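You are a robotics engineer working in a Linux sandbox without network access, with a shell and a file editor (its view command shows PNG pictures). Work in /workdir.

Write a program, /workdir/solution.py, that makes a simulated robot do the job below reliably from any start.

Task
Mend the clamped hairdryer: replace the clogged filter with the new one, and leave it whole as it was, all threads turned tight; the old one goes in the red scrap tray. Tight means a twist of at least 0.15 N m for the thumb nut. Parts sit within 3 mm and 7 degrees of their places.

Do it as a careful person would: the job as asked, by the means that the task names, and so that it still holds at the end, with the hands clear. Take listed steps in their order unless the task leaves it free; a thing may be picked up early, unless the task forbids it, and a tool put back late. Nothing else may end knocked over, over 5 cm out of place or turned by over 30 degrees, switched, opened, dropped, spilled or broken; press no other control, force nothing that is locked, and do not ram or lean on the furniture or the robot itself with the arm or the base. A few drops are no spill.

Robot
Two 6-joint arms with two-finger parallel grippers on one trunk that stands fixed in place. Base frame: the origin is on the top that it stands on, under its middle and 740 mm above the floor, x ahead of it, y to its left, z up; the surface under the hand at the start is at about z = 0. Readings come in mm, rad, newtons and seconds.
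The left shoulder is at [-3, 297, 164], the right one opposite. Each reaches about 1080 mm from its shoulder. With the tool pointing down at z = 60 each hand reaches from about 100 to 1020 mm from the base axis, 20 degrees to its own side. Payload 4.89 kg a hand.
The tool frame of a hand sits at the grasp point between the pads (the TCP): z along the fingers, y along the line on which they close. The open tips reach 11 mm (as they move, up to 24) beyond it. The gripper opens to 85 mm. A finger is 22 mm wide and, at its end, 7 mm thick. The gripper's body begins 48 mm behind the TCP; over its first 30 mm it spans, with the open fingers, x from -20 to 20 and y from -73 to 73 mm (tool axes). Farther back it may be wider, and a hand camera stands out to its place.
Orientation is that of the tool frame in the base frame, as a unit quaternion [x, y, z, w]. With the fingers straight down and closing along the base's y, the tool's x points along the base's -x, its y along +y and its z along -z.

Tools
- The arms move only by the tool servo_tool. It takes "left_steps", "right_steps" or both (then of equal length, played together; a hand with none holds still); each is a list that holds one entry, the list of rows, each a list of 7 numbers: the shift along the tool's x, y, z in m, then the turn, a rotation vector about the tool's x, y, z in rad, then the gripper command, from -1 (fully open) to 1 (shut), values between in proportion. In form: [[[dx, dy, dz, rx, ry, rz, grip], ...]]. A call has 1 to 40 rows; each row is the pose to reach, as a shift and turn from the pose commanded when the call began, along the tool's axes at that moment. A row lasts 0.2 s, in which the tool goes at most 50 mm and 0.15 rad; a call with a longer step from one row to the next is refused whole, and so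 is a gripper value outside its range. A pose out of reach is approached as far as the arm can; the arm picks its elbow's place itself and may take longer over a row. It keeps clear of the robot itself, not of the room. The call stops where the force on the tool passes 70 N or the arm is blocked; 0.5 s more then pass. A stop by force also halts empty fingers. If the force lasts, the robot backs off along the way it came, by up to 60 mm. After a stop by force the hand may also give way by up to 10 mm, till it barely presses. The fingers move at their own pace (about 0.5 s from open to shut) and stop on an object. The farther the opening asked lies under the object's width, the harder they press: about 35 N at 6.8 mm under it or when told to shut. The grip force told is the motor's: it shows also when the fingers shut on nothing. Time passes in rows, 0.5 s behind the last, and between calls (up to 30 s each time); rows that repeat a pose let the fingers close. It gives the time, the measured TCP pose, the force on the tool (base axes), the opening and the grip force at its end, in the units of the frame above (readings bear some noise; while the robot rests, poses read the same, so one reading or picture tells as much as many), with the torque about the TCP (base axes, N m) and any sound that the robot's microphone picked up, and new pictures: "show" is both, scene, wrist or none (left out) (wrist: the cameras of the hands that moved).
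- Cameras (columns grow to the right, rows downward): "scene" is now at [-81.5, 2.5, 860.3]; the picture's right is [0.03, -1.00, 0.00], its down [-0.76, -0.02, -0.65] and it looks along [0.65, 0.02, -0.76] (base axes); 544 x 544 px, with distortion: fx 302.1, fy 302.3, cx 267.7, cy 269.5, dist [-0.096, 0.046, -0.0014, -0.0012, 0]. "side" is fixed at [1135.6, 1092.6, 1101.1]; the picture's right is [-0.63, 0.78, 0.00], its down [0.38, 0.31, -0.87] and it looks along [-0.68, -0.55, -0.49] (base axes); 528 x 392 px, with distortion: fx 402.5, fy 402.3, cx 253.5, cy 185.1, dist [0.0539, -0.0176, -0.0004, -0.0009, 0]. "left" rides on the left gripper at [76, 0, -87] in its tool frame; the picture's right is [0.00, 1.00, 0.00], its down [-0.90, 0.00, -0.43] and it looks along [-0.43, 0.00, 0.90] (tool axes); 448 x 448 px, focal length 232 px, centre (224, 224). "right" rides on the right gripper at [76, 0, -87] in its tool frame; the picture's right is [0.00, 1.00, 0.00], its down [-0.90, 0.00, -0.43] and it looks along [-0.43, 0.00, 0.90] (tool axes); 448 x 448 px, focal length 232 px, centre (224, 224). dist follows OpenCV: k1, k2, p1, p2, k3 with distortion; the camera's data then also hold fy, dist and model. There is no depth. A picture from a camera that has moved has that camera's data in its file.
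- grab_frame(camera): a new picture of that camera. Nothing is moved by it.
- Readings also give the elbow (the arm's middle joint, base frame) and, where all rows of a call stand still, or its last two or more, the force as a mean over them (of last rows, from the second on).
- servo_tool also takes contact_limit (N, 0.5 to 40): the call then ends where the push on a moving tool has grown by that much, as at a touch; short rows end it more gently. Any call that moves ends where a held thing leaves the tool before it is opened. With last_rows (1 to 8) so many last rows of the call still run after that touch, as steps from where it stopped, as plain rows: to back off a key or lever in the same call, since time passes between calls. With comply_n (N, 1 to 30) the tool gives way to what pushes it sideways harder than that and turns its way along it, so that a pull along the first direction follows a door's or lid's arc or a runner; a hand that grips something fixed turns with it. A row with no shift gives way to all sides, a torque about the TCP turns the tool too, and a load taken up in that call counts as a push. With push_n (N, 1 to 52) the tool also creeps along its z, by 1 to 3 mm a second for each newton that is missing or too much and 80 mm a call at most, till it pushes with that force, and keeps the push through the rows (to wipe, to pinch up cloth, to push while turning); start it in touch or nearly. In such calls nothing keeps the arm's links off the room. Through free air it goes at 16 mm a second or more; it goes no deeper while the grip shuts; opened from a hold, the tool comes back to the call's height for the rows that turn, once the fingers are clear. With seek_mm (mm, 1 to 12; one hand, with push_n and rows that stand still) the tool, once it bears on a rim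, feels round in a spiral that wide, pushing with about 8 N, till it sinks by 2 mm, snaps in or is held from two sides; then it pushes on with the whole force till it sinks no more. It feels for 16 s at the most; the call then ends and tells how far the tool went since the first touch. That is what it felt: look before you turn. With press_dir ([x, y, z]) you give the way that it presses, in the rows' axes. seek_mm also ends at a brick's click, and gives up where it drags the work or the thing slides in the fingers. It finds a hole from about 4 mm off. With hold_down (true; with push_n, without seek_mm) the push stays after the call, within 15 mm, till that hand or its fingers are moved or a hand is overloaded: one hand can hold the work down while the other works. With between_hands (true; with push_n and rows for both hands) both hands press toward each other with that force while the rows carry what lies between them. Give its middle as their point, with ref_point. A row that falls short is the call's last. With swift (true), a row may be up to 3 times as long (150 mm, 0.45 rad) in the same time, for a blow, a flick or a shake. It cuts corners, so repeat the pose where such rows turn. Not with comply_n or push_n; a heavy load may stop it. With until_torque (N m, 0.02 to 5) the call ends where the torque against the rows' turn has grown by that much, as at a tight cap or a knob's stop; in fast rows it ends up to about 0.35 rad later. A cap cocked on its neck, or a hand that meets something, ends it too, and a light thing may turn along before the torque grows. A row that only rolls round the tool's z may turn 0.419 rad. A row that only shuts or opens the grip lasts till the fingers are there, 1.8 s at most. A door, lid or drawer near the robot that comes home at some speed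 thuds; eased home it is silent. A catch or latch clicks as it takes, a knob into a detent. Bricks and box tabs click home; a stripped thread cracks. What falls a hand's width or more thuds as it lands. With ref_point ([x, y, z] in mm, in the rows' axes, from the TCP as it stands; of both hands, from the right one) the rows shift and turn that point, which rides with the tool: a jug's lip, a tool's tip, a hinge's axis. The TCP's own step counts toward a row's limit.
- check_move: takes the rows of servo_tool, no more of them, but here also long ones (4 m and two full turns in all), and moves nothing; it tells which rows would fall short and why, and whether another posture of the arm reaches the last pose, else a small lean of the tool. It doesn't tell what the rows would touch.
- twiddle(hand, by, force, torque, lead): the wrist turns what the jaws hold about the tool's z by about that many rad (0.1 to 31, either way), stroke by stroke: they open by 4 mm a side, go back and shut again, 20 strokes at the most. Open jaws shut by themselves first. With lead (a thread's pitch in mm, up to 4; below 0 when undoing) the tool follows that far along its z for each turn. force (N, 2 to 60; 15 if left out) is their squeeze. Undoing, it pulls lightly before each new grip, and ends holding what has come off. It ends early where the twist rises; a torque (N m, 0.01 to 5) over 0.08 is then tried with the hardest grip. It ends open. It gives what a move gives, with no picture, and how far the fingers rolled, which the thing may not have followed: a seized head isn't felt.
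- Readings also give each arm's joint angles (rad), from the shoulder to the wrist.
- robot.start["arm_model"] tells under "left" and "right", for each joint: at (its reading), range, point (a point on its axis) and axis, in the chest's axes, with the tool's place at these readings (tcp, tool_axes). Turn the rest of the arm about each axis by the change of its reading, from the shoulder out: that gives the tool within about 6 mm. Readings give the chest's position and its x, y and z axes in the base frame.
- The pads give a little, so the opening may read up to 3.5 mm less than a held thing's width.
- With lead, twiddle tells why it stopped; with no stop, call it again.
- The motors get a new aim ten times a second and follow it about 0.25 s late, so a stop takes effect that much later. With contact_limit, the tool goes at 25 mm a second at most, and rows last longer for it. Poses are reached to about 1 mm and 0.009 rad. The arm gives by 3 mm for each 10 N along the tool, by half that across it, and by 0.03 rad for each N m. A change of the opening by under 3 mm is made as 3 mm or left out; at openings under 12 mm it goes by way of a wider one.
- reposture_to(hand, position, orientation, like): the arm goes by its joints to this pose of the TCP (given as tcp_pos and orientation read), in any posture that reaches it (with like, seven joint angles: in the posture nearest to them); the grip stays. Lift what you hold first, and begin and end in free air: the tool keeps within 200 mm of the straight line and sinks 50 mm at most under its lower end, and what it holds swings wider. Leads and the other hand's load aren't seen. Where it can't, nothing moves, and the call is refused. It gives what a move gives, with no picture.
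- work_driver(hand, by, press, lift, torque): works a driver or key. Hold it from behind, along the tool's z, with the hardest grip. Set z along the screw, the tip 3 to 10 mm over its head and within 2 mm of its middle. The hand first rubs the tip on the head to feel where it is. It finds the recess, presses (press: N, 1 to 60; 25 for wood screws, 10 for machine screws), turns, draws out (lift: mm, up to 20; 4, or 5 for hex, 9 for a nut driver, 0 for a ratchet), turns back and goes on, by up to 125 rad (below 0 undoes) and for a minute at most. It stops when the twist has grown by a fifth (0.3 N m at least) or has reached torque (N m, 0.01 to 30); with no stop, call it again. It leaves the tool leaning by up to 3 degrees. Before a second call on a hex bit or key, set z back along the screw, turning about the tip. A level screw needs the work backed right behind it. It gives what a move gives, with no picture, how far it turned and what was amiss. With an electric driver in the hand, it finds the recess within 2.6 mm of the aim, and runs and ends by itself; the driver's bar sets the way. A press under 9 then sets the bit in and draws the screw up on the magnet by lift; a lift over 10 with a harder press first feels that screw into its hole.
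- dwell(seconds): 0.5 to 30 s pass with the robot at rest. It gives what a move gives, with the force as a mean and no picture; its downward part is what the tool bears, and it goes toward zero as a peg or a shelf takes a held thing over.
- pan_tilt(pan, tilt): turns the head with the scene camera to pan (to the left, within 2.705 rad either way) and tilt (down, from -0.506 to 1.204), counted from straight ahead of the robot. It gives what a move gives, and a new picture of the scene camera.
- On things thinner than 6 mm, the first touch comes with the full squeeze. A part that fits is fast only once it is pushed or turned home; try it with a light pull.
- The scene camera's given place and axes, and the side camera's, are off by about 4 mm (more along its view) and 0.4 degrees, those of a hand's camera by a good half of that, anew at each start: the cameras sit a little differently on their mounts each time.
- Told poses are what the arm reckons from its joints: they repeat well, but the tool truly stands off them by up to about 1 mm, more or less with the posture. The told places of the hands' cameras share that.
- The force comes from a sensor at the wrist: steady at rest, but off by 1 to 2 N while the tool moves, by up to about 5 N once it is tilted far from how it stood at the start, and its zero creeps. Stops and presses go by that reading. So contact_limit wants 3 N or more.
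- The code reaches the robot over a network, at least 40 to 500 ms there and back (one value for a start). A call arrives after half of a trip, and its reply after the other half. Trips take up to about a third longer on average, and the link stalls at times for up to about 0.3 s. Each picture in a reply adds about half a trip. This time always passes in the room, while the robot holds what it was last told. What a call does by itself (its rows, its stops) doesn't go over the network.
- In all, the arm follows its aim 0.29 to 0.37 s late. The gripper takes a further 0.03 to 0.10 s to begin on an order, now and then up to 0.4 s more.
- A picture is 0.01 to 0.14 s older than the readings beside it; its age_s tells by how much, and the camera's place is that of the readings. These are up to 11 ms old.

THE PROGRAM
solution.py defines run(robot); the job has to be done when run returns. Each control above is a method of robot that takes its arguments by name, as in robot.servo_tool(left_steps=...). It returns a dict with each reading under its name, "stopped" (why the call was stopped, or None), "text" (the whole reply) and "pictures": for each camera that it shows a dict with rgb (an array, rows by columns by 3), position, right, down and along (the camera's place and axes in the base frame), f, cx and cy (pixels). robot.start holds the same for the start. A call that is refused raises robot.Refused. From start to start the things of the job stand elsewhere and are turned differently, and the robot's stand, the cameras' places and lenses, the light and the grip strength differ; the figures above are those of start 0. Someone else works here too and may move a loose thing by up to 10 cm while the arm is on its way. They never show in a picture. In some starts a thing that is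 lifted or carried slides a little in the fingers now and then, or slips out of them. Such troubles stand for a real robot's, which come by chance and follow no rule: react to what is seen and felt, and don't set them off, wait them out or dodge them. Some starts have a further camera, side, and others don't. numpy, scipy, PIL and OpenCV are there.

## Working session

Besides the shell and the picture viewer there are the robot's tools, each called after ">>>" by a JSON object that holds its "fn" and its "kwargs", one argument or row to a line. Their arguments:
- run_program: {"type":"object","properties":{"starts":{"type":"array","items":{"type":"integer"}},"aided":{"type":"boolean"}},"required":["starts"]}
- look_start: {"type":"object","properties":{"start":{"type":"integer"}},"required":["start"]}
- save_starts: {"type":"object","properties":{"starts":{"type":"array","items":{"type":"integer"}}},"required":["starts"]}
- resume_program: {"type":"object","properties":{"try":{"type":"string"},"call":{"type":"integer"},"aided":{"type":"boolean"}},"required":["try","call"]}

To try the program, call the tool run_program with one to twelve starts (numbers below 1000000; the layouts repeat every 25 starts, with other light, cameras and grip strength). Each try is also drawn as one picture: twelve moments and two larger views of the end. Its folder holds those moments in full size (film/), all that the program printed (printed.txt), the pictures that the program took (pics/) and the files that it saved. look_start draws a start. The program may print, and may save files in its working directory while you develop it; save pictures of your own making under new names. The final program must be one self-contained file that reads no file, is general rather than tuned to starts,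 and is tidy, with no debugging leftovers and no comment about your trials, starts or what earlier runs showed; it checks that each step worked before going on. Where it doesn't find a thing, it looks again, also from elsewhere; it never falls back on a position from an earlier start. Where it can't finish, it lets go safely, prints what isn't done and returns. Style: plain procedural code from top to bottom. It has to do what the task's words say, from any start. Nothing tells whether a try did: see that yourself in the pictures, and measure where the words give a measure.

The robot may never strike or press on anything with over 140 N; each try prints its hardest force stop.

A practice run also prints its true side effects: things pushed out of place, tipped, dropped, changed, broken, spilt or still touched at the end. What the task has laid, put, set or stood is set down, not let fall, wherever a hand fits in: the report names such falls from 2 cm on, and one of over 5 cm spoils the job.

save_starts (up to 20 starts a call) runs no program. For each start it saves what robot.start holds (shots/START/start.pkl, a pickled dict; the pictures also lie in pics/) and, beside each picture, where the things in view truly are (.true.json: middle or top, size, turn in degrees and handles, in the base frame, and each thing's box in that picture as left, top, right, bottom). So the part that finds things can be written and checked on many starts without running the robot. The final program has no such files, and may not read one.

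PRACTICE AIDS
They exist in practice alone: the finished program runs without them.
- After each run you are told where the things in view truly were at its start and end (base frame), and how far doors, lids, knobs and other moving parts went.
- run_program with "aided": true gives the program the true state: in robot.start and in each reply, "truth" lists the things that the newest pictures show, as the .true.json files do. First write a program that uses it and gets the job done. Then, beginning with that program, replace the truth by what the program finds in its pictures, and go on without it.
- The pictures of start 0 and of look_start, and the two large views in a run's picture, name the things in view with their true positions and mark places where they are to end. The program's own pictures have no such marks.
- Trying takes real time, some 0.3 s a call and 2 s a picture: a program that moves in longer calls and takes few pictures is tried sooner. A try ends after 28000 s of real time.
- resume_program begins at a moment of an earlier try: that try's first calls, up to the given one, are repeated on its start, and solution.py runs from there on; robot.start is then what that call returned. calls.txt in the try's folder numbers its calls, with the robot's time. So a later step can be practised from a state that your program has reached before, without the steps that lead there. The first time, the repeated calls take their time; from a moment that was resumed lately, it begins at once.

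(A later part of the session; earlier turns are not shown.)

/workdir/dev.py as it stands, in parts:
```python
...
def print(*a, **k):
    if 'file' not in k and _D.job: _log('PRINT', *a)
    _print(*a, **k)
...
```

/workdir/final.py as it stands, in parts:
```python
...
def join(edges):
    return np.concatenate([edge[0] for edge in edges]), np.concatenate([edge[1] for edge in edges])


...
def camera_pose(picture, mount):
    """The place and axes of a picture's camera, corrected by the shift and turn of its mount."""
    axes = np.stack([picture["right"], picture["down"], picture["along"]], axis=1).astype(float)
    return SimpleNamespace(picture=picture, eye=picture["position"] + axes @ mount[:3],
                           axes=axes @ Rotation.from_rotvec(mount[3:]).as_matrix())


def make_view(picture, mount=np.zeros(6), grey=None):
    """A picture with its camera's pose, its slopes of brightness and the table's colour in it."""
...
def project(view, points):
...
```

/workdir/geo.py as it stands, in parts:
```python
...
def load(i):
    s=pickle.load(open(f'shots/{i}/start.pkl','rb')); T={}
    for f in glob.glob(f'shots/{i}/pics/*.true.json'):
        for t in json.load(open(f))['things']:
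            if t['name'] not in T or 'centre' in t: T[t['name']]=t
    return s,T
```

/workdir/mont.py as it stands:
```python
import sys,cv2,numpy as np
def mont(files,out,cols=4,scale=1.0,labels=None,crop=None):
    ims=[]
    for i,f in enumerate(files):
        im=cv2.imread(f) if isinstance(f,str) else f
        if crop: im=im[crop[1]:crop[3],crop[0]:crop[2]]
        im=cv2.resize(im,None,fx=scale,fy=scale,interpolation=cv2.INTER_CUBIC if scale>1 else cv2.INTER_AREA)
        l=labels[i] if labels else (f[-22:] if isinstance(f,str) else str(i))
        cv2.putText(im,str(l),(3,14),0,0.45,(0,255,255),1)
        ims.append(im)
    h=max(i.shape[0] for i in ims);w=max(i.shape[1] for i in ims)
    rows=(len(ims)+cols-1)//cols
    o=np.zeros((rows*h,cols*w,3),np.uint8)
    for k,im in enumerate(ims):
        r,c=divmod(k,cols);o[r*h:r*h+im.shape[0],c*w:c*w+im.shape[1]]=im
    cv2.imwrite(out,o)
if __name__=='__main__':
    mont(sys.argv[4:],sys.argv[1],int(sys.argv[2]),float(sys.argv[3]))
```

>>> {"fn": "run_program", "kwargs": {
  "starts": [37,38,39,40,41,42,43,44,45,46,47,48]
}}

```text
start 37: the program ran to its end; ended at 9264 s after 2795 calls; force stops 0; side effects: dry nut on the floor; picture: runs/023_start37/film.png
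truly, at the start (base frame, mm): clamped hairdryer middle [600.0, 8.0, 95.0], turned 90.0 degrees; new filter middle [553.0, -234.0, 12.0], turned -18.0 degrees; lint screen middle [612.0, -26.0, 172.0], turned 90.0 degrees; intake cover middle [612.0, -26.0, 167.0], turned 90.0 degrees; thumb nut middle [612.0, -26.0, 189.0], turned 90.0 degrees; red scrap tray top [529.0, 347.0, 5.0], turned 79.0 degrees; red scrap tray middle [529.0, 347.0, 11.0], turned 79.0 degrees; dryer leaflet middle [270.0, 77.0, 133.0], turned 94.0 degrees
truly, at the end (base frame, mm): clamped hairdryer middle [600.0, 8.0, 95.0], turned 90.0 degrees; new filter middle [612.0, -27.0, 160.0], turned -15.0 degrees; lint screen middle [612.0, -27.0, 172.0], turned -165.0 degrees; intake cover middle [612.0, -26.0, 167.0], turned 96.0 degrees; clogged filter middle [528.0, 349.0, 12.0], turned 90.0 degrees; red scrap tray top [529.0, 347.0, 5.0], turned 79.0 degrees; red scrap tray middle [529.0, 347.0, 11.0], turned 79.0 degrees; spares tray middle [581.0, -208.0, 6.0], turned 107.0 degrees
The thumb nut: it slipped out of the fingers.
The lint screen: it is no longer where it was seen.
The lint screen: the hand has no room to take it where it lies.
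The thumb nut: it lay in a cramped place and has been drawn out.
The thumb nut: the hand has no room to take it where it lies.
The thumb nut: the hand has no room to take it where it lies.
The thumb nut: the hand has no room to take it where it lies.
The thumb nut: the hand has no room to take it where it lies.
The thumb nut: the hand has no room to take it where it lies.
While looking for the thumb nut: the right hand did not reach its aim.
The thumb nut: it lay in a cramped place and has been drawn out.
Stopped: the thumb nut is nowhere in plain sight.
Not done: screw the thumb nut tight; see that the clogged filter is still in the scrap tray.

start 38: the program ran to its end; ended at 942 s after 387 calls; force stops 0; side effects: none; picture: runs/023_start38/film.png
truly, at the start (base frame, mm): clamped hairdryer middle [464.0, -52.0, 95.0], turned 108.0 degrees; new filter middle [459.0, -371.0, 12.0], turned -14.0 degrees; lint screen middle [486.0, -82.0, 172.0], turned 108.0 degrees; intake cover middle [486.0, -82.0, 167.0], turned 108.0 degrees; thumb nut middle [486.0, -82.0, 189.0], turned 108.0 degrees; red scrap tray top [524.0, 178.0, 5.0], turned 101.0 degrees; red scrap tray middle [524.0, 178.0, 11.0], turned 101.0 degrees
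truly, at the end (base frame, mm): clamped hairdryer middle [464.0, -53.0, 95.0], turned 107.0 degrees; new filter middle [486.0, -83.0, 160.0], turned -16.0 degrees; lint screen middle [486.0, -82.0, 172.0], turned 136.0 degrees; intake cover middle [486.0, -82.0, 167.0], turned 103.0 degrees; thumb nut middle [486.0, -82.0, 189.0], turned 127.0 degrees; clogged filter middle [523.0, 179.0, 12.0], turned 105.0 degrees; red scrap tray top [524.0, 178.0, 5.0], turned 101.0 degrees; spares tray middle [515.0, -394.0, 6.0], turned 109.0 degrees; red scrap tray middle [524.0, 178.0, 11.0], turned 101.0 degrees
The lint screen: it is no longer where it was seen.
The hairdryer is mended.

start 39: the program ran to its end; ended at 1031 s after 376 calls; force stops 0; side effects: none; picture: runs/023_start39/film.png
truly, at the start (base frame, mm): clamped hairdryer middle [602.0, -29.0, 95.0], turned 41.0 degrees; new filter middle [588.0, -291.0, 12.0], turned -161.0 degrees; lint screen middle [584.0, -61.0, 172.0], turned 41.0 degrees; intake cover middle [584.0, -61.0, 167.0], turned 41.0 degrees; thumb nut middle [584.0, -61.0, 189.0], turned 41.0 degrees; red scrap tray top [612.0, 231.0, 5.0], turned 113.0 degrees; red scrap tray middle [612.0, 231.0, 11.0], turned 113.0 degrees; dryer leaflet middle [264.0, -39.0, 133.0], turned 71.0 degrees
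truly, at the end (base frame, mm): clamped hairdryer middle [601.0, -30.0, 95.0], turned 41.0 degrees; new filter middle [583.0, -62.0, 160.0], turned -154.0 degrees; lint screen middle [583.0, -62.0, 172.0], turned 44.0 degrees; intake cover middle [583.0, -62.0, 167.0], turned 41.0 degrees; thumb nut middle [583.0, -62.0, 189.0], turned 13.0 degrees; clogged filter middle [613.0, 234.0, 12.0], turned 45.0 degrees; red scrap tray top [612.0, 231.0, 5.0], turned 113.0 degrees; red scrap tray middle [612.0, 231.0, 11.0], turned 113.0 degrees; spares tray middle [624.0, -288.0, 6.0], turned 81.0 degrees
The new filter: it is no longer where it was seen.
The hairdryer is mended.

start 40: the program ran to its end; ended at 1022 s after 368 calls; force stops 0; side effects: none; picture: runs/023_start40/film.png
truly, at the start (base frame, mm): clamped hairdryer middle [533.0, -49.0, 95.0], turned 92.0 degrees; new filter middle [528.0, -302.0, 12.0], turned -38.0 degrees; lint screen middle [546.0, -84.0, 172.0], turned 92.0 degrees; intake cover middle [546.0, -84.0, 167.0], turned 92.0 degrees; thumb nut middle [546.0, -84.0, 189.0], turned 92.0 degrees; red scrap tray top [511.0, 269.0, 5.0], turned 91.0 degrees; dryer leaflet middle [243.0, 42.0, 133.0], turned 77.0 degrees; spares tray middle [564.0, -286.0, 6.0], turned 100.0 degrees
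truly, at the end (base frame, mm): clamped hairdryer middle [534.0, -49.0, 95.0], turned 91.0 degrees; lint screen middle [546.0, -84.0, 172.0], turned 92.0 degrees; intake cover middle [546.0, -84.0, 167.0], turned 91.0 degrees; thumb nut middle [546.0, -84.0, 189.0], turned 64.0 degrees; clogged filter middle [509.0, 271.0, 12.0], turned 91.0 degrees; red scrap tray top [511.0, 269.0, 5.0], turned 91.0 degrees; red scrap tray middle [511.0, 269.0, 11.0], turned 91.0 degrees; spares tray middle [564.0, -286.0, 6.0], turned 100.0 degrees
truly, parts that move: pink aftercare box inner wall turns from 90 (shut) to 0 (open) degrees: 0 at the start, 0 to 0 on the way, 0 at the end
The hairdryer is mended.

start 41: the program ran to its end; ended at 934 s after 367 calls; force stops 0; side effects: none; picture: runs/023_start41/film.png
truly, at the start (base frame, mm): clamped hairdryer middle [652.0, 137.0, 95.0], turned 58.0 degrees; new filter middle [505.0, -173.0, 12.0], turned -104.0 degrees; intake cover middle [643.0, 101.0, 167.0], turned 58.0 degrees; thumb nut middle [643.0, 101.0, 189.0], turned 58.0 degrees; red scrap tray top [553.0, 369.0, 5.0], turned 110.0 degrees; dryer leaflet middle [288.0, 155.0, 133.0], turned 94.0 degrees; red scrap tray middle [553.0, 369.0, 11.0], turned 110.0 degrees; spares tray middle [555.0, -174.0, 6.0], turned 97.0 degrees
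truly, at the end (base frame, mm): clamped hairdryer middle [652.0, 136.0, 95.0], turned 58.0 degrees; new filter middle [644.0, 100.0, 160.0], turned -105.0 degrees; intake cover middle [644.0, 100.0, 167.0], turned 58.0 degrees; thumb nut middle [644.0, 100.0, 189.0], turned 42.0 degrees; clogged filter middle [551.0, 370.0, 12.0], turned 57.0 degrees; red scrap tray top [553.0, 369.0, 5.0], turned 110.0 degrees; red scrap tray middle [553.0, 369.0, 11.0], turned 110.0 degrees; spares tray middle [555.0, -174.0, 6.0], turned 97.0 degrees
The hairdryer is mended.

start 42: the program ran to its end; ended at 942 s after 354 calls; force stops 0; side effects: none; picture: runs/023_start42/film.png
truly, at the start (base frame, mm): clamped hairdryer middle [522.0, -137.0, 95.0], turned 110.0 degrees; new filter middle [572.0, -407.0, 12.0], turned 174.0 degrees; lint screen middle [545.0, -166.0, 172.0], turned 110.0 degrees; intake cover middle [545.0, -166.0, 167.0], turned 110.0 degrees; thumb nut middle [545.0, -166.0, 189.0], turned 110.0 degrees; red scrap tray top [620.0, 177.0, 5.0], turned 104.0 degrees; dryer leaflet middle [257.0, -133.0, 133.0], turned 75.0 degrees; red scrap tray middle [620.0, 177.0, 11.0], turned 104.0 degrees
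truly, at the end (base frame, mm): clamped hairdryer middle [523.0, -137.0, 95.0], turned 109.0 degrees; lint screen middle [546.0, -166.0, 172.0], turned 104.0 degrees; intake cover middle [546.0, -167.0, 167.0], turned 109.0 degrees; thumb nut middle [546.0, -166.0, 189.0], turned 138.0 degrees; clogged filter middle [619.0, 177.0, 12.0], turned 109.0 degrees; red scrap tray top [620.0, 177.0, 5.0], turned 104.0 degrees; spares tray middle [602.0, -374.0, 6.0], turned 117.0 degrees; red scrap tray middle [620.0, 177.0, 11.0], turned 104.0 degrees
truly, parts that move: pink aftercare box left front ear turns from 90 (shut) to 0 (open) degrees: -0 at the start, -0 to -0 on the way, -0 at the end; pink aftercare box inner wall turns from 90 (shut) to 0 (open) degrees: 0 at the start, 0 to 0 on the way, 0 at the end
The hairdryer is mended.

start 43: the program ran to its end; ended at 1250 s after 530 calls; force stops 3, the hardest at 70 N; side effects: none; picture: runs/023_start43/film.png
truly, at the start (base frame, mm): clamped hairdryer middle [508.0, 89.0, 95.0], turned 90.0 degrees; new filter middle [574.0, -228.0, 12.0], turned 49.0 degrees; lint screen middle [520.0, 54.0, 172.0], turned 90.0 degrees; intake cover middle [520.0, 54.0, 167.0], turned 90.0 degrees; thumb nut middle [520.0, 54.0, 189.0], turned 90.0 degrees; red scrap tray top [527.0, 347.0, 5.0], turned 86.0 degrees; dryer leaflet middle [286.0, 19.0, 133.0], turned 98.0 degrees
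truly, at the end (base frame, mm): clamped hairdryer middle [514.0, 77.0, 95.0], turned 75.0 degrees; new filter middle [516.0, 40.0, 160.0], turned 3.0 degrees; intake cover middle [516.0, 40.0, 167.0], turned 76.0 degrees; thumb nut middle [516.0, 40.0, 189.0], turned 45.0 degrees; clogged filter middle [525.0, 349.0, 12.0], turned 90.0 degrees; red scrap tray top [527.0, 347.0, 5.0], turned 86.0 degrees; red scrap tray middle [527.0, 347.0, 11.0], turned 86.0 degrees; spares tray middle [561.0, -188.0, 6.0], turned 70.0 degrees
The thumb nut: it slipped out of the fingers.
The thumb nut: the right hand was stopped: stopped in row 4 (right hand): the force on the tool passed its limit at 70 N (the readings are from after the stop); the commanded pose is now the measured one.
While letting go: it slipped out of the fingers.
The thumb nut: it slipped out of the fingers.
The thumb nut: the right hand was stopped: stopped in row 4 (right hand): the force on the tool passed its limit at 70 N (the readings are from after the stop); the commanded pose is now the measured one.
While letting go: it slipped out of the fingers.
The thumb nut: it slipped out of the fingers.
The thumb nut: it slipped out of the fingers.
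The thumb nut: it slipped out of the fingers.
The thumb nut: the right hand was stopped: stopped in row 4 (right hand): the force on the tool passed its limit at 70 N (the readings are from after the stop); the commanded pose is now the measured one.
While letting go: it slipped out of the fingers.
The thumb nut: it slipped out of the fingers.
Stopped: the thumb nut would not go where it belongs.
Not done: screw the thumb nut tight; see that the clogged filter is still in the scrap tray.

start 44: the program ran to its end; ended at 869 s after 372 calls; force stops 0; side effects: none; picture: runs/023_start44/film.png
truly, at the start (base frame, mm): clamped hairdryer middle [517.0, 103.0, 95.0], turned 39.0 degrees; new filter middle [514.0, -114.0, 12.0], turned 152.0 degrees; intake cover middle [498.0, 71.0, 167.0], turned 39.0 degrees; thumb nut middle [498.0, 71.0, 189.0], turned 39.0 degrees; red scrap tray top [527.0, 374.0, 5.0], turned 98.0 degrees; red scrap tray middle [527.0, 374.0, 11.0], turned 98.0 degrees; spares tray middle [563.0, -113.0, 6.0], turned 80.0 degrees
truly, at the end (base frame, mm): clamped hairdryer middle [516.0, 102.0, 95.0], turned 39.0 degrees; new filter middle [496.0, 70.0, 160.0], turned 159.0 degrees; intake cover middle [497.0, 70.0, 167.0], turned 38.0 degrees; thumb nut middle [497.0, 71.0, 189.0], turned -145.0 degrees; clogged filter middle [527.0, 375.0, 12.0], turned 40.0 degrees; red scrap tray top [527.0, 374.0, 5.0], turned 98.0 degrees; red scrap tray middle [527.0, 374.0, 11.0], turned 98.0 degrees; spares tray middle [563.0, -113.0, 6.0], turned 80.0 degrees
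The hairdryer is mended.

start 45: the program ran to its end; ended at 946 s after 398 calls; force stops 0; side effects: none; picture: runs/023_start45/film.png
truly, at the start (base frame, mm): clamped hairdryer middle [533.0, 51.0, 95.0], turned 103.0 degrees; new filter middle [546.0, -277.0, 12.0], turned 72.0 degrees; lint screen middle [552.0, 20.0, 172.0], turned 103.0 degrees; intake cover middle [552.0, 20.0, 167.0], turned 103.0 degrees; thumb nut middle [552.0, 20.0, 189.0], turned 103.0 degrees; red scrap tray top [524.0, 263.0, 5.0], turned 85.0 degrees; red scrap tray middle [524.0, 263.0, 11.0], turned 85.0 degrees
truly, at the end (base frame, mm): clamped hairdryer middle [534.0, 51.0, 95.0], turned 102.0 degrees; new filter middle [553.0, 19.0, 160.0], turned 135.0 degrees; intake cover middle [553.0, 19.0, 167.0], turned 102.0 degrees; thumb nut middle [553.0, 19.0, 189.0], turned -98.0 degrees; clogged filter middle [522.0, 265.0, 12.0], turned 105.0 degrees; red scrap tray top [524.0, 263.0, 5.0], turned 85.0 degrees; red scrap tray middle [524.0, 263.0, 11.0], turned 85.0 degrees; spares tray middle [531.0, -243.0, 6.0], turned 95.0 degrees
The hairdryer is mended.

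start 46: the program ran to its end; ended at 954 s after 371 calls; force stops 0; side effects: none; picture: runs/023_start46/film.png
truly, at the start (base frame, mm): clamped hairdryer middle [519.0, 1.0, 95.0], turned 134.0 degrees; new filter middle [532.0, -219.0, 12.0], turned 123.0 degrees; lint screen middle [552.0, -16.0, 172.0], turned 134.0 degrees; intake cover middle [552.0, -16.0, 167.0], turned 134.0 degrees; thumb nut middle [552.0, -16.0, 189.0], turned 134.0 degrees; red scrap tray top [500.0, 239.0, 5.0], turned 122.0 degrees; spares tray middle [495.0, -252.0, 6.0], turned 97.0 degrees; red scrap tray middle [500.0, 239.0, 11.0], turned 122.0 degrees
truly, at the end (base frame, mm): clamped hairdryer middle [520.0, 0.0, 95.0], turned 134.0 degrees; new filter middle [553.0, -16.0, 160.0], turned 153.0 degrees; lint screen middle [553.0, -17.0, 172.0], turned 134.0 degrees; intake cover middle [553.0, -16.0, 167.0], turned 135.0 degrees; thumb nut middle [553.0, -16.0, 189.0], turned 122.0 degrees; clogged filter middle [498.0, 239.0, 12.0], turned 135.0 degrees; red scrap tray top [500.0, 239.0, 5.0], turned 122.0 degrees; red scrap tray middle [500.0, 239.0, 11.0], turned 122.0 degrees; spares tray middle [495.0, -252.0, 6.0], turned 97.0 degrees
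The hairdryer is mended.

start 47: the program ran to its end; ended at 987 s after 386 calls; force stops 0; side effects: none; picture: runs/023_start47/film.png
truly, at the start (base frame, mm): clamped hairdryer middle [543.0, 14.0, 95.0], turned 53.0 degrees; new filter middle [562.0, -244.0, 12.0], turned -118.0 degrees; lint screen middle [532.0, -21.0, 172.0], turned 53.0 degrees; intake cover middle [532.0, -21.0, 167.0], turned 53.0 degrees; thumb nut middle [532.0, -21.0, 189.0], turned 53.0 degrees; red scrap tray top [512.0, 233.0, 5.0], turned 82.0 degrees; red scrap tray middle [512.0, 233.0, 11.0], turned 82.0 degrees; dryer leaflet middle [235.0, -29.0, 133.0], turned 102.0 degrees
truly, at the end (base frame, mm): clamped hairdryer middle [542.0, 14.0, 95.0], turned 52.0 degrees; new filter middle [531.0, -21.0, 160.0], turned -117.0 degrees; lint screen middle [530.0, -21.0, 172.0], turned 51.0 degrees; intake cover middle [530.0, -21.0, 167.0], turned 53.0 degrees; thumb nut middle [530.0, -21.0, 189.0], turned 94.0 degrees; clogged filter middle [511.0, 235.0, 12.0], turned 52.0 degrees; red scrap tray top [512.0, 233.0, 5.0], turned 82.0 degrees; spares tray middle [524.0, -258.0, 6.0], turned 77.0 degrees; red scrap tray middle [512.0, 233.0, 11.0], turned 82.0 degrees
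The thumb nut: it is no longer where it was seen.
The hairdryer is mended.

start 48: the program ran to its end; ended at 896 s after 362 calls; force stops 0; side effects: none; picture: runs/023_start48/film.png
truly, at the start (base frame, mm): clamped hairdryer middle [536.0, 31.0, 95.0], turned 115.0 degrees; new filter middle [541.0, -257.0, 12.0], turned -75.0 degrees; lint screen middle [562.0, 4.0, 172.0], turned 115.0 degrees; intake cover middle [562.0, 4.0, 167.0], turned 115.0 degrees; thumb nut middle [562.0, 4.0, 189.0], turned 115.0 degrees; red scrap tray top [511.0, 311.0, 5.0], turned 81.0 degrees; dryer leaflet middle [237.0, 93.0, 133.0], turned 100.0 degrees; spares tray middle [494.0, -225.0, 6.0], turned 89.0 degrees
truly, at the end (base frame, mm): clamped hairdryer middle [537.0, 30.0, 95.0], turned 115.0 degrees; new filter middle [562.0, 3.0, 160.0], turned -30.0 degrees; lint screen middle [562.0, 4.0, 172.0], turned 114.0 degrees; intake cover middle [563.0, 4.0, 167.0], turned 115.0 degrees; thumb nut middle [562.0, 4.0, 189.0], turned 88.0 degrees; clogged filter middle [510.0, 313.0, 12.0], turned 114.0 degrees; red scrap tray top [511.0, 311.0, 5.0], turned 81.0 degrees; red scrap tray middle [511.0, 311.0, 11.0], turned 81.0 degrees; spares tray middle [494.0, -225.0, 6.0], turned 89.0 degrees
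The hairdryer is mended.
```

```bash
cd /workdir && ls runs/023_start43 runs/023_start43/pics | head -30; ls runs/023_start43/pics | wc -l; cat runs/023_start43/printed.txt | cut -c1-100; tail -230 runs/023_start43/calls.txt | awk '{printf "%s %s %s; ", $1,$2,substr($4,1,5)} END{print ""}'
```

```text
runs/023_start43:
calls.txt
film
film.png
pics
printed.txt
solution.py

runs/023_start43/pics:
000_left.json
000_left.png
000_right.json
000_right.png
000_scene.json
000_scene.png
000_side.json
000_side.png
004_left.json
004_left.png
006_left.json
006_left.png
009_left.json
009_left.png
011_left.json
011_left.png
014_left.json
014_left.png
016_left.json
016_left.png
019_left.json
266
The thumb nut: it slipped out of the fingers.
The thumb nut: the right hand was stopped: stopped in row 4 (right hand): the force on the tool pass
While letting go: it slipped out of the fingers.
The thumb nut: it slipped out of the fingers.
The thumb nut: the right hand was stopped: stopped in row 4 (right hand): the force on the tool pass
While letting go: it slipped out of the fingers.
The thumb nut: it slipped out of the fingers.
The thumb nut: it slipped out of the fingers.
The thumb nut: it slipped out of the fingers.
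The thumb nut: the right hand was stopped: stopped in row 4 (right hand): the force on the tool pass
While letting go: it slipped out of the fingers.
The thumb nut: it slipped out of the fingers.
Stopped: the thumb nut would not go where it belongs.
Not done: screw the thumb nut tight; see that the clogged filter is still in the scrap tray.
301 725.4 servo; 302 726.6 servo; 303 727.0 grab_; 304 729.5 servo; 305 732.3 servo; 306 733.6 servo; 307 735.6 servo; 308 737.6 servo; 309 738.0 grab_; 310 739.5 servo; 311 740.7 servo; 312 741.9 servo; 313 743.1 servo; 314 745.3 servo; 315 762.5 servo; 316 827.8 twidd; 317 829.8 servo; 318 833.8 servo; 319 834.2 grab_; 320 836.1 servo; 321 836.4 grab_; 322 838.0 servo; 323 838.4 grab_; 324 840.8 servo; 325 842.3 servo; 326 843.5 servo; 327 843.9 grab_; 328 846.2 servo; 329 849.2 servo; 330 850.5 servo; 331 851.7 servo; 332 852.9 servo; 333 853.2 grab_; 334 855.7 servo; 335 857.6 servo; 336 858.8 servo; 337 859.3 grab_; 338 861.0 servo; 339 862.5 servo; 340 863.7 servo; 341 864.9 servo; 342 866.6 servo; 343 877.3 servo; 344 942.5 twidd; 345 944.4 servo; 346 948.5 servo; 347 948.9 grab_; 348 950.8 servo; 349 951.2 grab_; 350 952.7 servo; 351 953.1 grab_; 352 955.6 servo; 353 957.1 servo; 354 958.4 servo; 355 958.7 grab_; 356 961.1 servo; 357 964.4 servo; 358 965.6 servo; 359 966.9 servo; 360 968.2 servo; 361 968.6 grab_; 362 971.1 servo; 363 973.2 servo; 364 974.4 servo; 365 975.6 servo; 366 975.9 grab_; 367 977.8 servo; 368 978.1 grab_; 369 979.5 servo; 370 979.9 grab_; 371 982.5 servo; 372 984.0 servo; 373 985.2 servo; 374 985.5 grab_; 375 988.2 servo; 376 991.5 servo; 377 991.9 grab_; 378 994.4 servo; 379 996.4 servo; 380 997.7 servo; 381 999.0 servo; 382 1000.4 servo; 383 1000.8 grab_; 384 1002.7 servo; 385 1003.0 grab_; 386 1004.5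 servo; 387 1004.8 grab_; 388 1009.0 servo; 389 1010.4 servo; 390 1011.6 servo; 391 1011.9 grab_; 392 1017.8 servo; 393 1019.0 servo; 394 1020.6 servo; 395 1021.8 servo; 396 1024.8 servo; 397 1026.0 servo; 398 1027.3 servo; 399 1028.6 servo; 400 1028.9 grab_; 401 1031.4 servo; 402 1033.3 servo; 403 1034.6 servo; 404 1037.6 servo; 405 1037.9 grab_; 406 1039.8 servo; 407 1040.2 grab_; 408 1041.6 servo; 409 1042.0 grab_; 410 1046.1 servo; 411 1047.6 servo; 412 1048.8 servo; 413 1049.2 grab_; 414 1051.6 servo; 415 1054.6 servo; 416 1055.8 servo; 417 1057.0 servo; 418 1058.3 servo; 419 1058.6 grab_; 420 1061.1 servo; 421 1063.1 servo; 422 1064.3 servo; 423 1065.6 servo; 424 1068.6 servo; 425 1068.9 grab_; 426 1070.8 servo; 427 1071.3 grab_; 428 1072.8 servo; 429 1073.2 grab_; 430 1076.5 servo; 431 1078.0 servo; 432 1079.2 servo; 433 1079.5 grab_; 434 1083.9 servo; 435 1085.3 servo; 436 1086.5 servo; 437 1089.9 servo; 438 1091.1 servo; 439 1092.3 servo; 440 1093.6 servo; 441 1094.0 grab_; 442 1096.5 servo; 443 1098.4 servo; 444 1099.7 servo; 445 1103.8 servo; 446 1104.1 grab_; 447 1106.0 servo; 448 1106.3 grab_; 449 1107.8 servo; 450 1108.2 grab_; 451 1111.5 servo; 452 1113.0 servo; 453 1114.3 servo; 454 1114.6 grab_; 455 1120.5 servo; 456 1122.5 servo; 457 1123.9 servo; 458 1125.2 servo; 459 1128.2 servo; 460 1129.5 servo; 461 1130.7 servo; 462 1131.9 servo; 463 1132.2 grab_; 464 1134.7 servo; 465 1136.8 servo; 466 1138.1 servo; 467 1142.6 servo; 468 1143.0 grab_; 469 1144.9 servo; 470 1145.2 grab_; 471 1146.8 servo; 472 1147.1 grab_; 473 1150.9 servo; 474 1152.3 servo; 475 1153.6 servo; 476 1153.9 grab_; 477 1159.1 servo; 478 1160.6 servo; 479 1161.8 servo; 480 1164.8 servo; 481 1166.1 servo; 482 1167.3 servo; 483 1168.6 servo; 484 1169.0 grab_; 485 1171.5 servo; 486 1173.6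 servo; 487 1174.8 servo; 488 1177.5 servo; 489 1177.8 grab_; 490 1179.8 servo; 491 1180.1 grab_; 492 1181.6 servo; 493 1182.1 grab_; 494 1185.8 servo; 495 1187.3 servo; 496 1188.5 servo; 497 1188.9 grab_; 498 1191.3 servo; 499 1194.6 servo; 500 1195.9 servo; 501 1197.1 servo; 502 1198.4 servo; 503 1198.7 grab_; 504 1201.3 servo; 505 1203.3 servo; 506 1204.6 servo; 507 1205.8 servo; 508 1208.4 servo; 509 1208.7 grab_; 510 1210.6 servo; 511 1211.0 grab_; 512 1212.5 servo; 513 1212.8 grab_; 514 1217.9 servo; 515 1219.3 servo; 516 1220.6 servo; 517 1221.0 grab_; 518 1226.9 servo; 519 1230.3 servo; 520 1231.8 servo; 521 1233.0 servo; 522 1236.3 servo; 523 1237.7 servo; 524 1239.0 servo; 525 1240.2 servo; 526 1240.6 grab_; 527 1243.1 servo; 528 1245.0 servo; 529 1246.3 servo; 530 1250.3 servo; 
```

View /workdir/runs/023_start43/film.png

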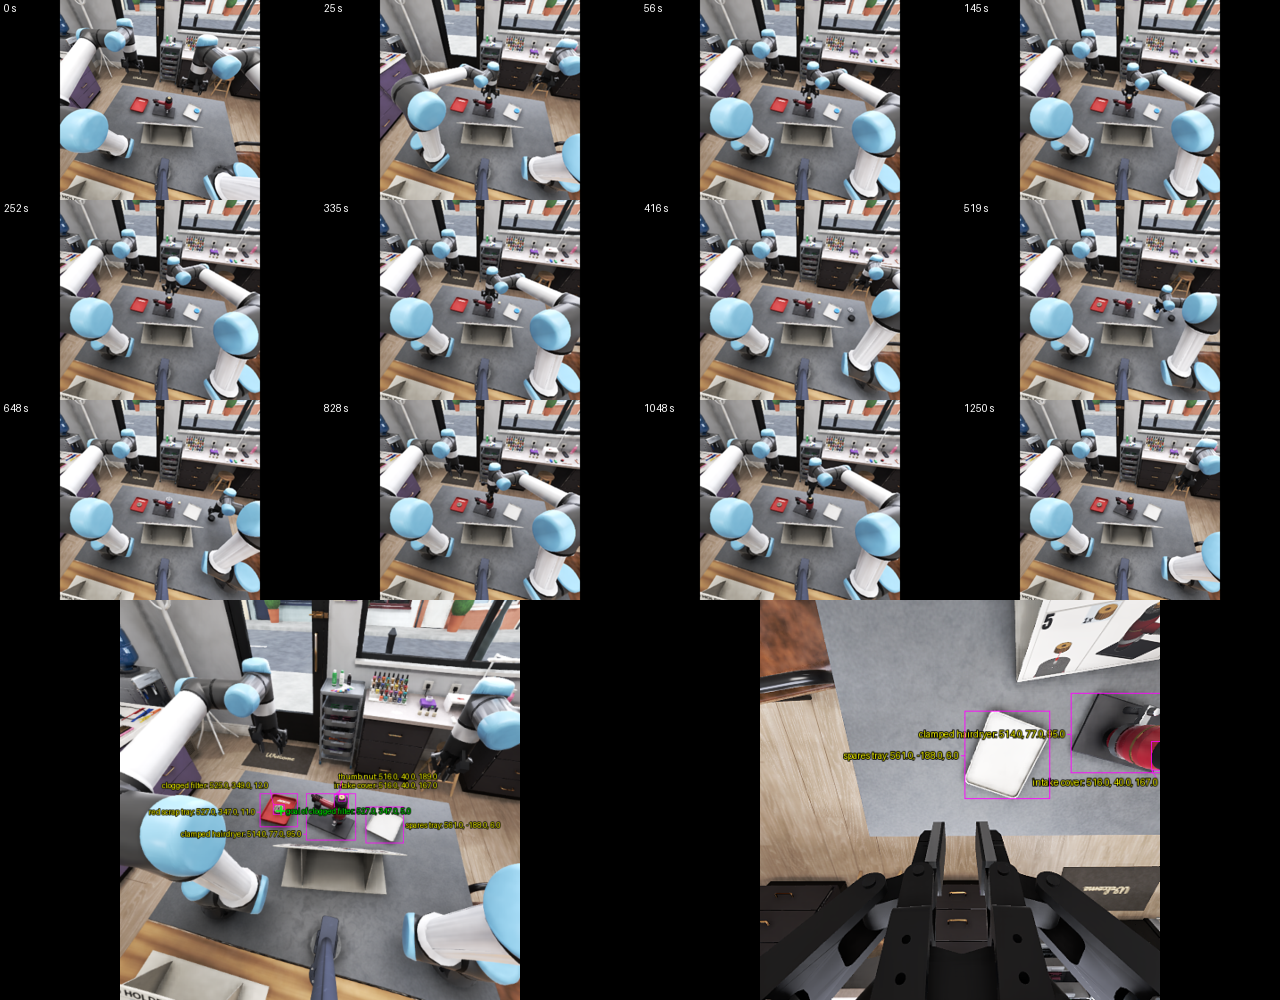

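```bash
cd /workdir && cat runs/023_start43/pics/347_right.json; echo; cat > rp.py <<'EOF'
"""load the pictures of a clean run"""
import json,glob,os,re
from final import *
from mont import mont
np.set_printoptions(precision=1,suppress=True,linewidth=200)
def pics(run):
    out={}
    for f in sorted(glob.glob(f'runs/{run}/pics/*.json'),key=lambda f:int(os.path.basename(f).split('_')[0])):
        if '.true' in f: continue
        k,cam=os.path.basename(f)[:-5].split('_'); 
        if cam not in('left','right') or int(k)==0: continue
        d=json.load(open(f)); d=d.get('camera',d) if isinstance(d.get('camera'),dict) else d
        d['png']=f[:-5]+'.png'; d['cam']=cam; out[int(k)]=d
    return out
def pic(d):
    p={k:(np.array(v,float) if isinstance(v,list) else v) for k,v in d.items()}; p['rgb']=cv2.imread(d['png'])[...,::-1].copy(); return p
def showk(run,ks,cols=4,scale=0.7,out='v/a.png'):
    P=pics(run); mont([cv2.imread(P[k]['png']) for k in ks],out,cols,scale,labels=['%d %s %s'%(k,P[k]['cam'][0],np.round(P[k]['position']).astype(int).tolist()) for k in ks])
EOF
python - <<'EOF'
import sys; sys.path.insert(0,'/workdir')
from rp import *
for run in ('023_start43','023_start37'):
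    P=pics(run); print(run,len(P)); print('; '.join('%d%s %s'%(k,d['cam'][0],np.round(d['position']).astype(int).tolist()) for k,d in list(P.items())[:175]).replace(', ',','))
EOF
```

```text
023_start43 129
4l [460,85,388]; 6l [443,52,388]; 9l [520,-24,329]; 11l [492,112,327]; 14l [492,-9,328]; 16l [518,128,327]; 19l [442,52,305]; 22l [520,363,326]; 26r [464,54,385]; 28r [444,55,386]; 31r [518,-23,326]; 33r [494,115,325]; 36r [493,-5,326]; 38r [519,130,325]; 41r [444,55,304]; 44r [570,-222,324]; 47r [444,56,323]; 49r [520,55,323]; 54r [444,55,334]; 64r [444,55,323]; 66r [522,54,324]; 70r [444,55,334]; 82r [445,55,324]; 84r [522,55,323]; 89r [444,55,338]; 110r [568,-48,323]; 112r [642,-49,324]; 115r [445,58,323]; 117r [521,55,324]; 121r [444,56,307]; 128r [444,54,268]; 141r [441,-366,323]; 143r [517,-366,323]; 145r [444,55,324]; 148r [521,54,323]; 152r [444,54,315]; 158r [444,54,275]; 171r [545,-369,324]; 174r [619,-368,324]; 177l [444,54,326]; 179l [521,55,326]; 181l [506,348,326]; 185l [444,54,303]; 192l [444,54,264]; 207l [448,348,325]; 209l [522,348,326]; 211l [508,349,325]; 214r [510,-222,324]; 216r [574,-228,324]; 219r [498,55,323]; 223r [507,-265,154]; 228r [508,-265,115]; 234r [498,-227,163]; 238r [444,54,310]; 249r [444,55,324]; 251r [519,55,323]; 253r [543,-368,326]; 255r [619,-368,323]; 257r [499,55,326]; 262r [543,-368,149]; 266r [545,-368,108]; 272r [444,55,309]; 282r [443,55,323]; 284r [521,55,324]; 286r [444,-367,322]; 288r [517,-366,323]; 290r [498,55,323]; 295r [442,-366,156]; 301r [443,-365,116]; 307r [446,55,317]; 318r [444,55,323]; 320r [520,54,323]; 322r [568,-48,324]; 324r [643,-48,324]; 326r [500,56,323]; 330r [568,-47,151]; 337r [569,-48,111]; 343r [444,54,312]; 355r [444,56,323]; 357r [528,44,324]; 359r [499,56,323]; 363r [451,45,334]; 369r [452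,44,293]; 373r [444,54,313]; 385r [444,55,323]; 387r [520,47,324]; 389r [499,55,324]; 393r [444,47,334]; 399r [444,47,293]; 404r [444,56,323]; 406r [520,46,323]; 408r [499,54,324]; 412r [444,46,333]; 415r [447,25,294]; 422r [445,55,324]; 424r [521,44,323]; 426r [499,55,323]; 430r [500,-31,334]; 439r [502,117,293]; 444r [444,55,323]; 446r [520,42,323]; 448r [499,56,324]; 453r [500,-30,334]; 459r [500,-30,294]; 465r [444,55,323]; 467r [519,43,324]; 469r [499,55,323]; 473r [465,-11,334]; 481r [557,-24,294]; 487r [444,55,324]; 489r [518,43,324]; 491r [500,55,324]; 495r [464,-11,333]; 504r [573,96,293]; 509r [444,54,323]; 511r [519,43,323]; 513r [498,54,323]; 517r [479,-25,334]; 526r [481,108,294]; 531r [444,56,324]; 533r [518,40,324]; 535r [499,56,323]; 539r [479,-25,334]; 545r [479,-24,293]; 551r [443,55,323]; 553r [517,42,323]; 555r [499,55,324]; 559r [557,107,333]; 569r [555,-26,293]
023_start37 738
3l [551,0,387]; 6l [537,-26,388]; 8l [613,-103,328]; 11l [586,33,328]; 13l [586,-88,327]; 15l [613,52,327]; 18l [537,-27,306]; 22l [526,357,325]; 26r [556,-27,386]; 28r [536,-25,386]; 31r [610,-103,326]; 33r [585,34,326]; 35r [584,-86,324]; 38r [613,51,325]; 41r [535,-26,303]; 44r [547,-236,323]; 47r [536,-27,323]; 49r [612,-27,324]; 54r [535,-26,333]; 66r [535,-26,323]; 69r [613,-27,323]; 73r [536,-26,334]; 85r [536,-26,323]; 87r [615,-27,324]; 92r [536,-26,339]; 104r [546,-166,324]; 108r [685,-103,154]; 114r [742,-29,154]; 120r [586,-239,154]; 125r [642,-164,154]; 131r [567,-94,155]; 137r [578,-187,155]; 141r [537,-25,322]; 144r [507,40,323]; 146r [592,12,324]; 149r [599,-37,323]; 151r [586,-176,323]; 155r [589,-243,155]; 160r [646,-169,155]; 166r [454,-283,155]; 171r [512,-210,154]; 177r [567,-92,154]; 182r [593,-197,154]; 187r [435,-176,325]; 190r [572,-202,154]; 196r [630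,-127,154]; 201r [453,-281,154]; 207r [510,-209,153]; 212r [558,-100,155]; 218r [569,-192,154]; 222r [584,-26,323]; 224r [529,175,325]; 226r [448,97,323]; 228r [674,1,324]; 230r [564,128,323]; 232r [543,46,322]; 234r [620,47,324]; 237r [587,-326,323]; 240r [432,-171,154]; 245r [491,-99,154]; 251r [454,-286,155]; 256r [512,-213,153]; 262r [588,-242,154]; 267r [645,-168,154]; 271r [434,-25,321]; 275r [559,-153,155]; 280r [614,-228,154]; 285r [561,-93,154]; 291r [573,-184,154]; 295r [503,-24,323]; 297r [582,-24,323]; 299r [735,-177,324]; 302r [594,-240,155]; 308r [651,-166,154]; 312r [436,-328,323]; 315r [416,-175,154]; 320r [474,-100,154]; 326r [450,-286,154]; 331r [507,-212,154]; 336r [581,-244,154]; 342r [637,-171,154]; 346r [701,-46,323]; 348r [734,-325,324]; 350r [285,-177,320]; 355r [438,-240,155]; 360r [495,-166,154]; 365r [441,-214,154]; 370r [497,-141,154]; 376r [409,-175,154]; 381r [467,-102,155]; 386l [585,122,326]; 388l [702,49,326]; 390l [733,141,324]; 392l [502,62,326]; 394l [578,63,326]; 396l [529,106,325]; 398l [607,107,326]; 401r [286,-28,324]; 404r [362,-53,323]; 406r [285,-327,323]; 409r [439,-229,154]; 414r [495,-155,154]; 419r [411,-181,154]; 425r [469,-107,154]; 430l [435,123,324]; 432l [523,-24,327]; 434l [598,-24,325]; 436l [659,3,326]; 438l [702,51,326]; 440l [679,10,326]; 442l [721,88,326]; 445r [586,-477,323]; 447r [435,-475,323]; 451r [326,-561,156]; 456r [383,-486,155]; 461r [586,-335,154]; 466r [644,-261,154]; 471r [287,-569,154]; 477r [345,-495,154]; 482l [735,123,326]; 485r [736,-475,325]; 488l [285,125,325]; 491l [433,-19,156]; 497r [285,-476,324]; 500r [255,-565,155]; 505r [311,-491,153]; 510r [244,-590,154]; 515r [301,-517,154]; 521r [230,-540,154]; 526r [288,-467,154]; 531l [586,273,326]; 534l [509,313,157]; 539l [565,387,157]; 545l [511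,359,156]; 550l [566,432,156]; 555l [441,279,156]; 560l [498,352,156]; 564l [436,274,325]; 567l [499,320,156]; 572l [556,394,156]; 578l [508,353,156]; 583l [565,427,156]; 588l [577,424,157]; 593l [632,498,156]; 597l [735,272,326]; 599l [286,275,326]; 603l [439,128,156]; 608l [354,302,156]; 613l [410,376,156]; 617l [585,423,326]; 620l [520,368,156]; 625l [576,442,156]; 630l [509,318,157]; 636l [564,394,156]; 641l [434,426,156]; 646l [489,500,156]; 650l [436,423,325]; 653l [499,328,157]; 658l [555,402,157]; 663l [582,566,156]; 669l [640,640,155]; 674l [516,410,156]; 679l [571,483,157]; 683l [735,424,325]; 685l [285,423,326]; 688l [402,282,156]; 693l [458,355,156]; 699l [436,567,157]; 704l [492,642,156]; 709l [438,276,156]; 714l [495,350,156]; 718l [587,574,325]; 720l [435,572,325]; 723l [577,727,157]; 728l [632,802,156]cat: runs/023_start43/pics/347_right.json: No such file or directory
```

View /workdir/runs/023_start37/film.png

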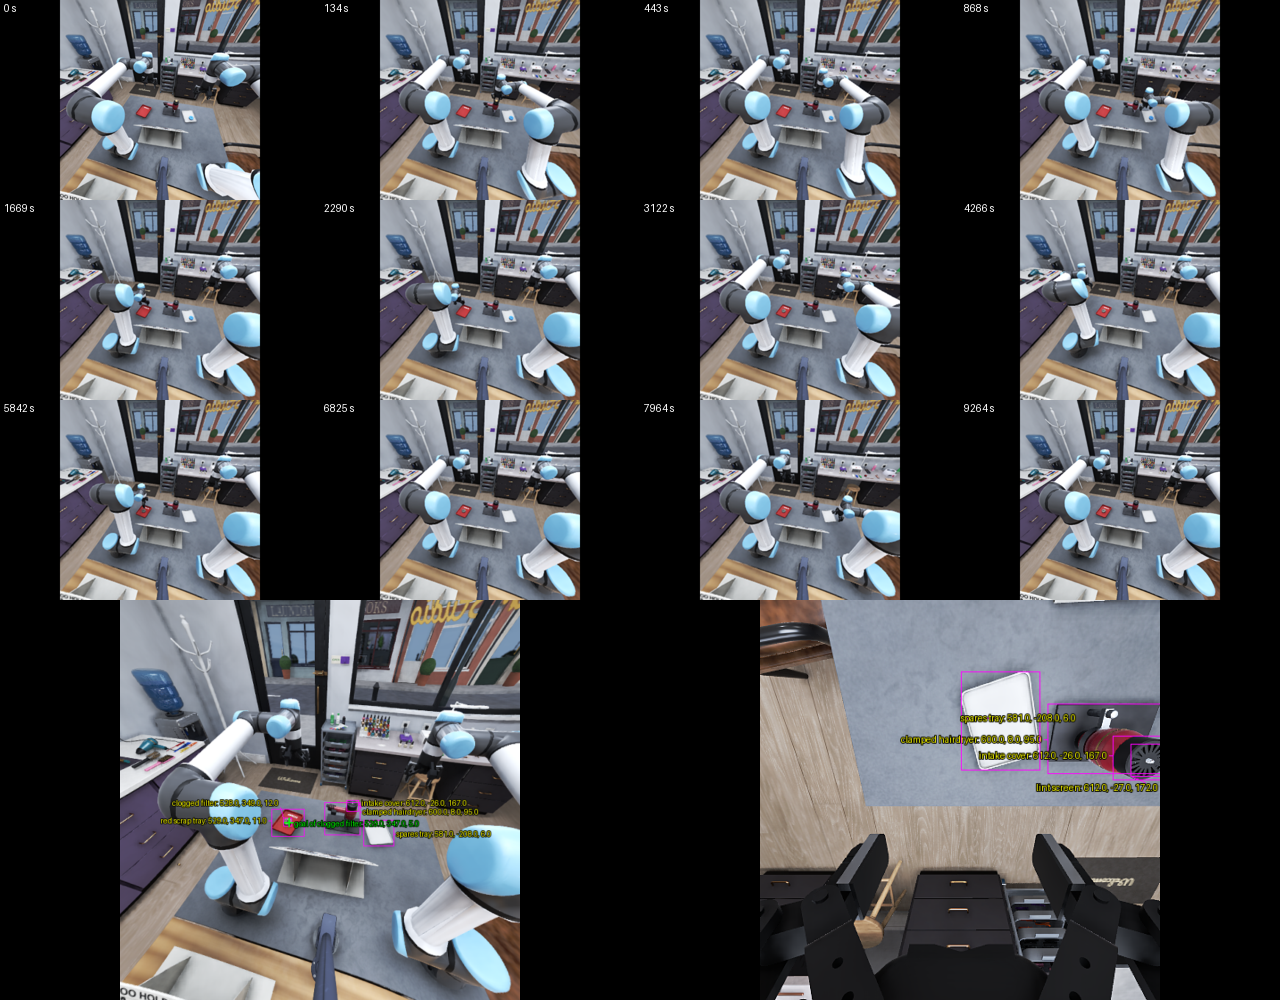

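```bash
cd /workdir && python - <<'EOF'
from rp import *
P=pics('023_start43')
ims=[];labs=[]
for k in (318,320,326,343,355,357,359,363,369,373,385,387,389,393,399,404):
    v=make_view(pic(P[k])); c=np.array([520,52,190.]); uv=project(v,c); s=np.linalg.norm(project(v,c+45*v.axes[:,0])-uv); out=300
    kk=out/(2*s); M=np.array([[kk,0,out/2-kk*uv[0]],[0,kk,out/2-kk*uv[1]]])
    im=cv2.warpAffine(cv2.imread(P[k]['png']),M,(out,out),flags=cv2.INTER_CUBIC); cv2.drawMarker(im,(150,150),(0,255,0),cv2.MARKER_CROSS,8); ims.append(im); labs.append(str(k))
mont(ims,'v/a.png',4,1.0,labels=labs)
showk('023_start37',[92,104,108,114,141,144,149,151,187,222,237,299],4,0.7,'v/b.png')
EOF
sed -n 78,102p runs/023_start37/calls.txt | tr '\n' ';'; echo; sed -n 296,320p runs/023_start43/calls.txt | tr '\n' ';'
```

```text
78 235.3 s servo_tool;79 236.2 s servo_tool;80 272.4 s twiddle;81 273.6 s servo_tool;82 277.9 s servo_tool;83 279.6 s servo_tool;84 281.2 s servo_tool;85 282.2 s servo_tool;86 283.1 s servo_tool;87 283.2 s grab_frame;88 295.0 s servo_tool;89 302.5 s servo_tool;90 302.6 s grab_frame;91 303.6 s servo_tool;92 305.5 s servo_tool;93 308.3 s servo_tool;94 315.7 s servo_tool;95 315.9 s grab_frame;96 321.4 s servo_tool;97 323.3 s servo_tool;98 326.0 s servo_tool;99 333.6 s servo_tool;100 333.7 s grab_frame;101 334.7 s servo_tool;102 336.6 s servo_tool;
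296 717.2 s servo_tool;297 717.5 s grab_frame;298 719.8 s servo_tool;299 722.9 s servo_tool;300 724.1 s servo_tool;301 725.4 s servo_tool;302 726.6 s servo_tool;303 727.0 s grab_frame;304 729.5 s servo_tool;305 732.3 s servo_tool;306 733.6 s servo_tool;307 735.6 s servo_tool;308 737.6 s servo_tool;309 738.0 s grab_frame;310 739.5 s servo_tool;311 740.7 s servo_tool;312 741.9 s servo_tool;313 743.1 s servo_tool;314 745.3 s servo_tool;315 762.5 s servo_tool;316 827.8 s twiddle;317 829.8 s servo_tool;318 833.8 s servo_tool;319 834.2 s grab_frame;320 836.1 s servo_tool;
```

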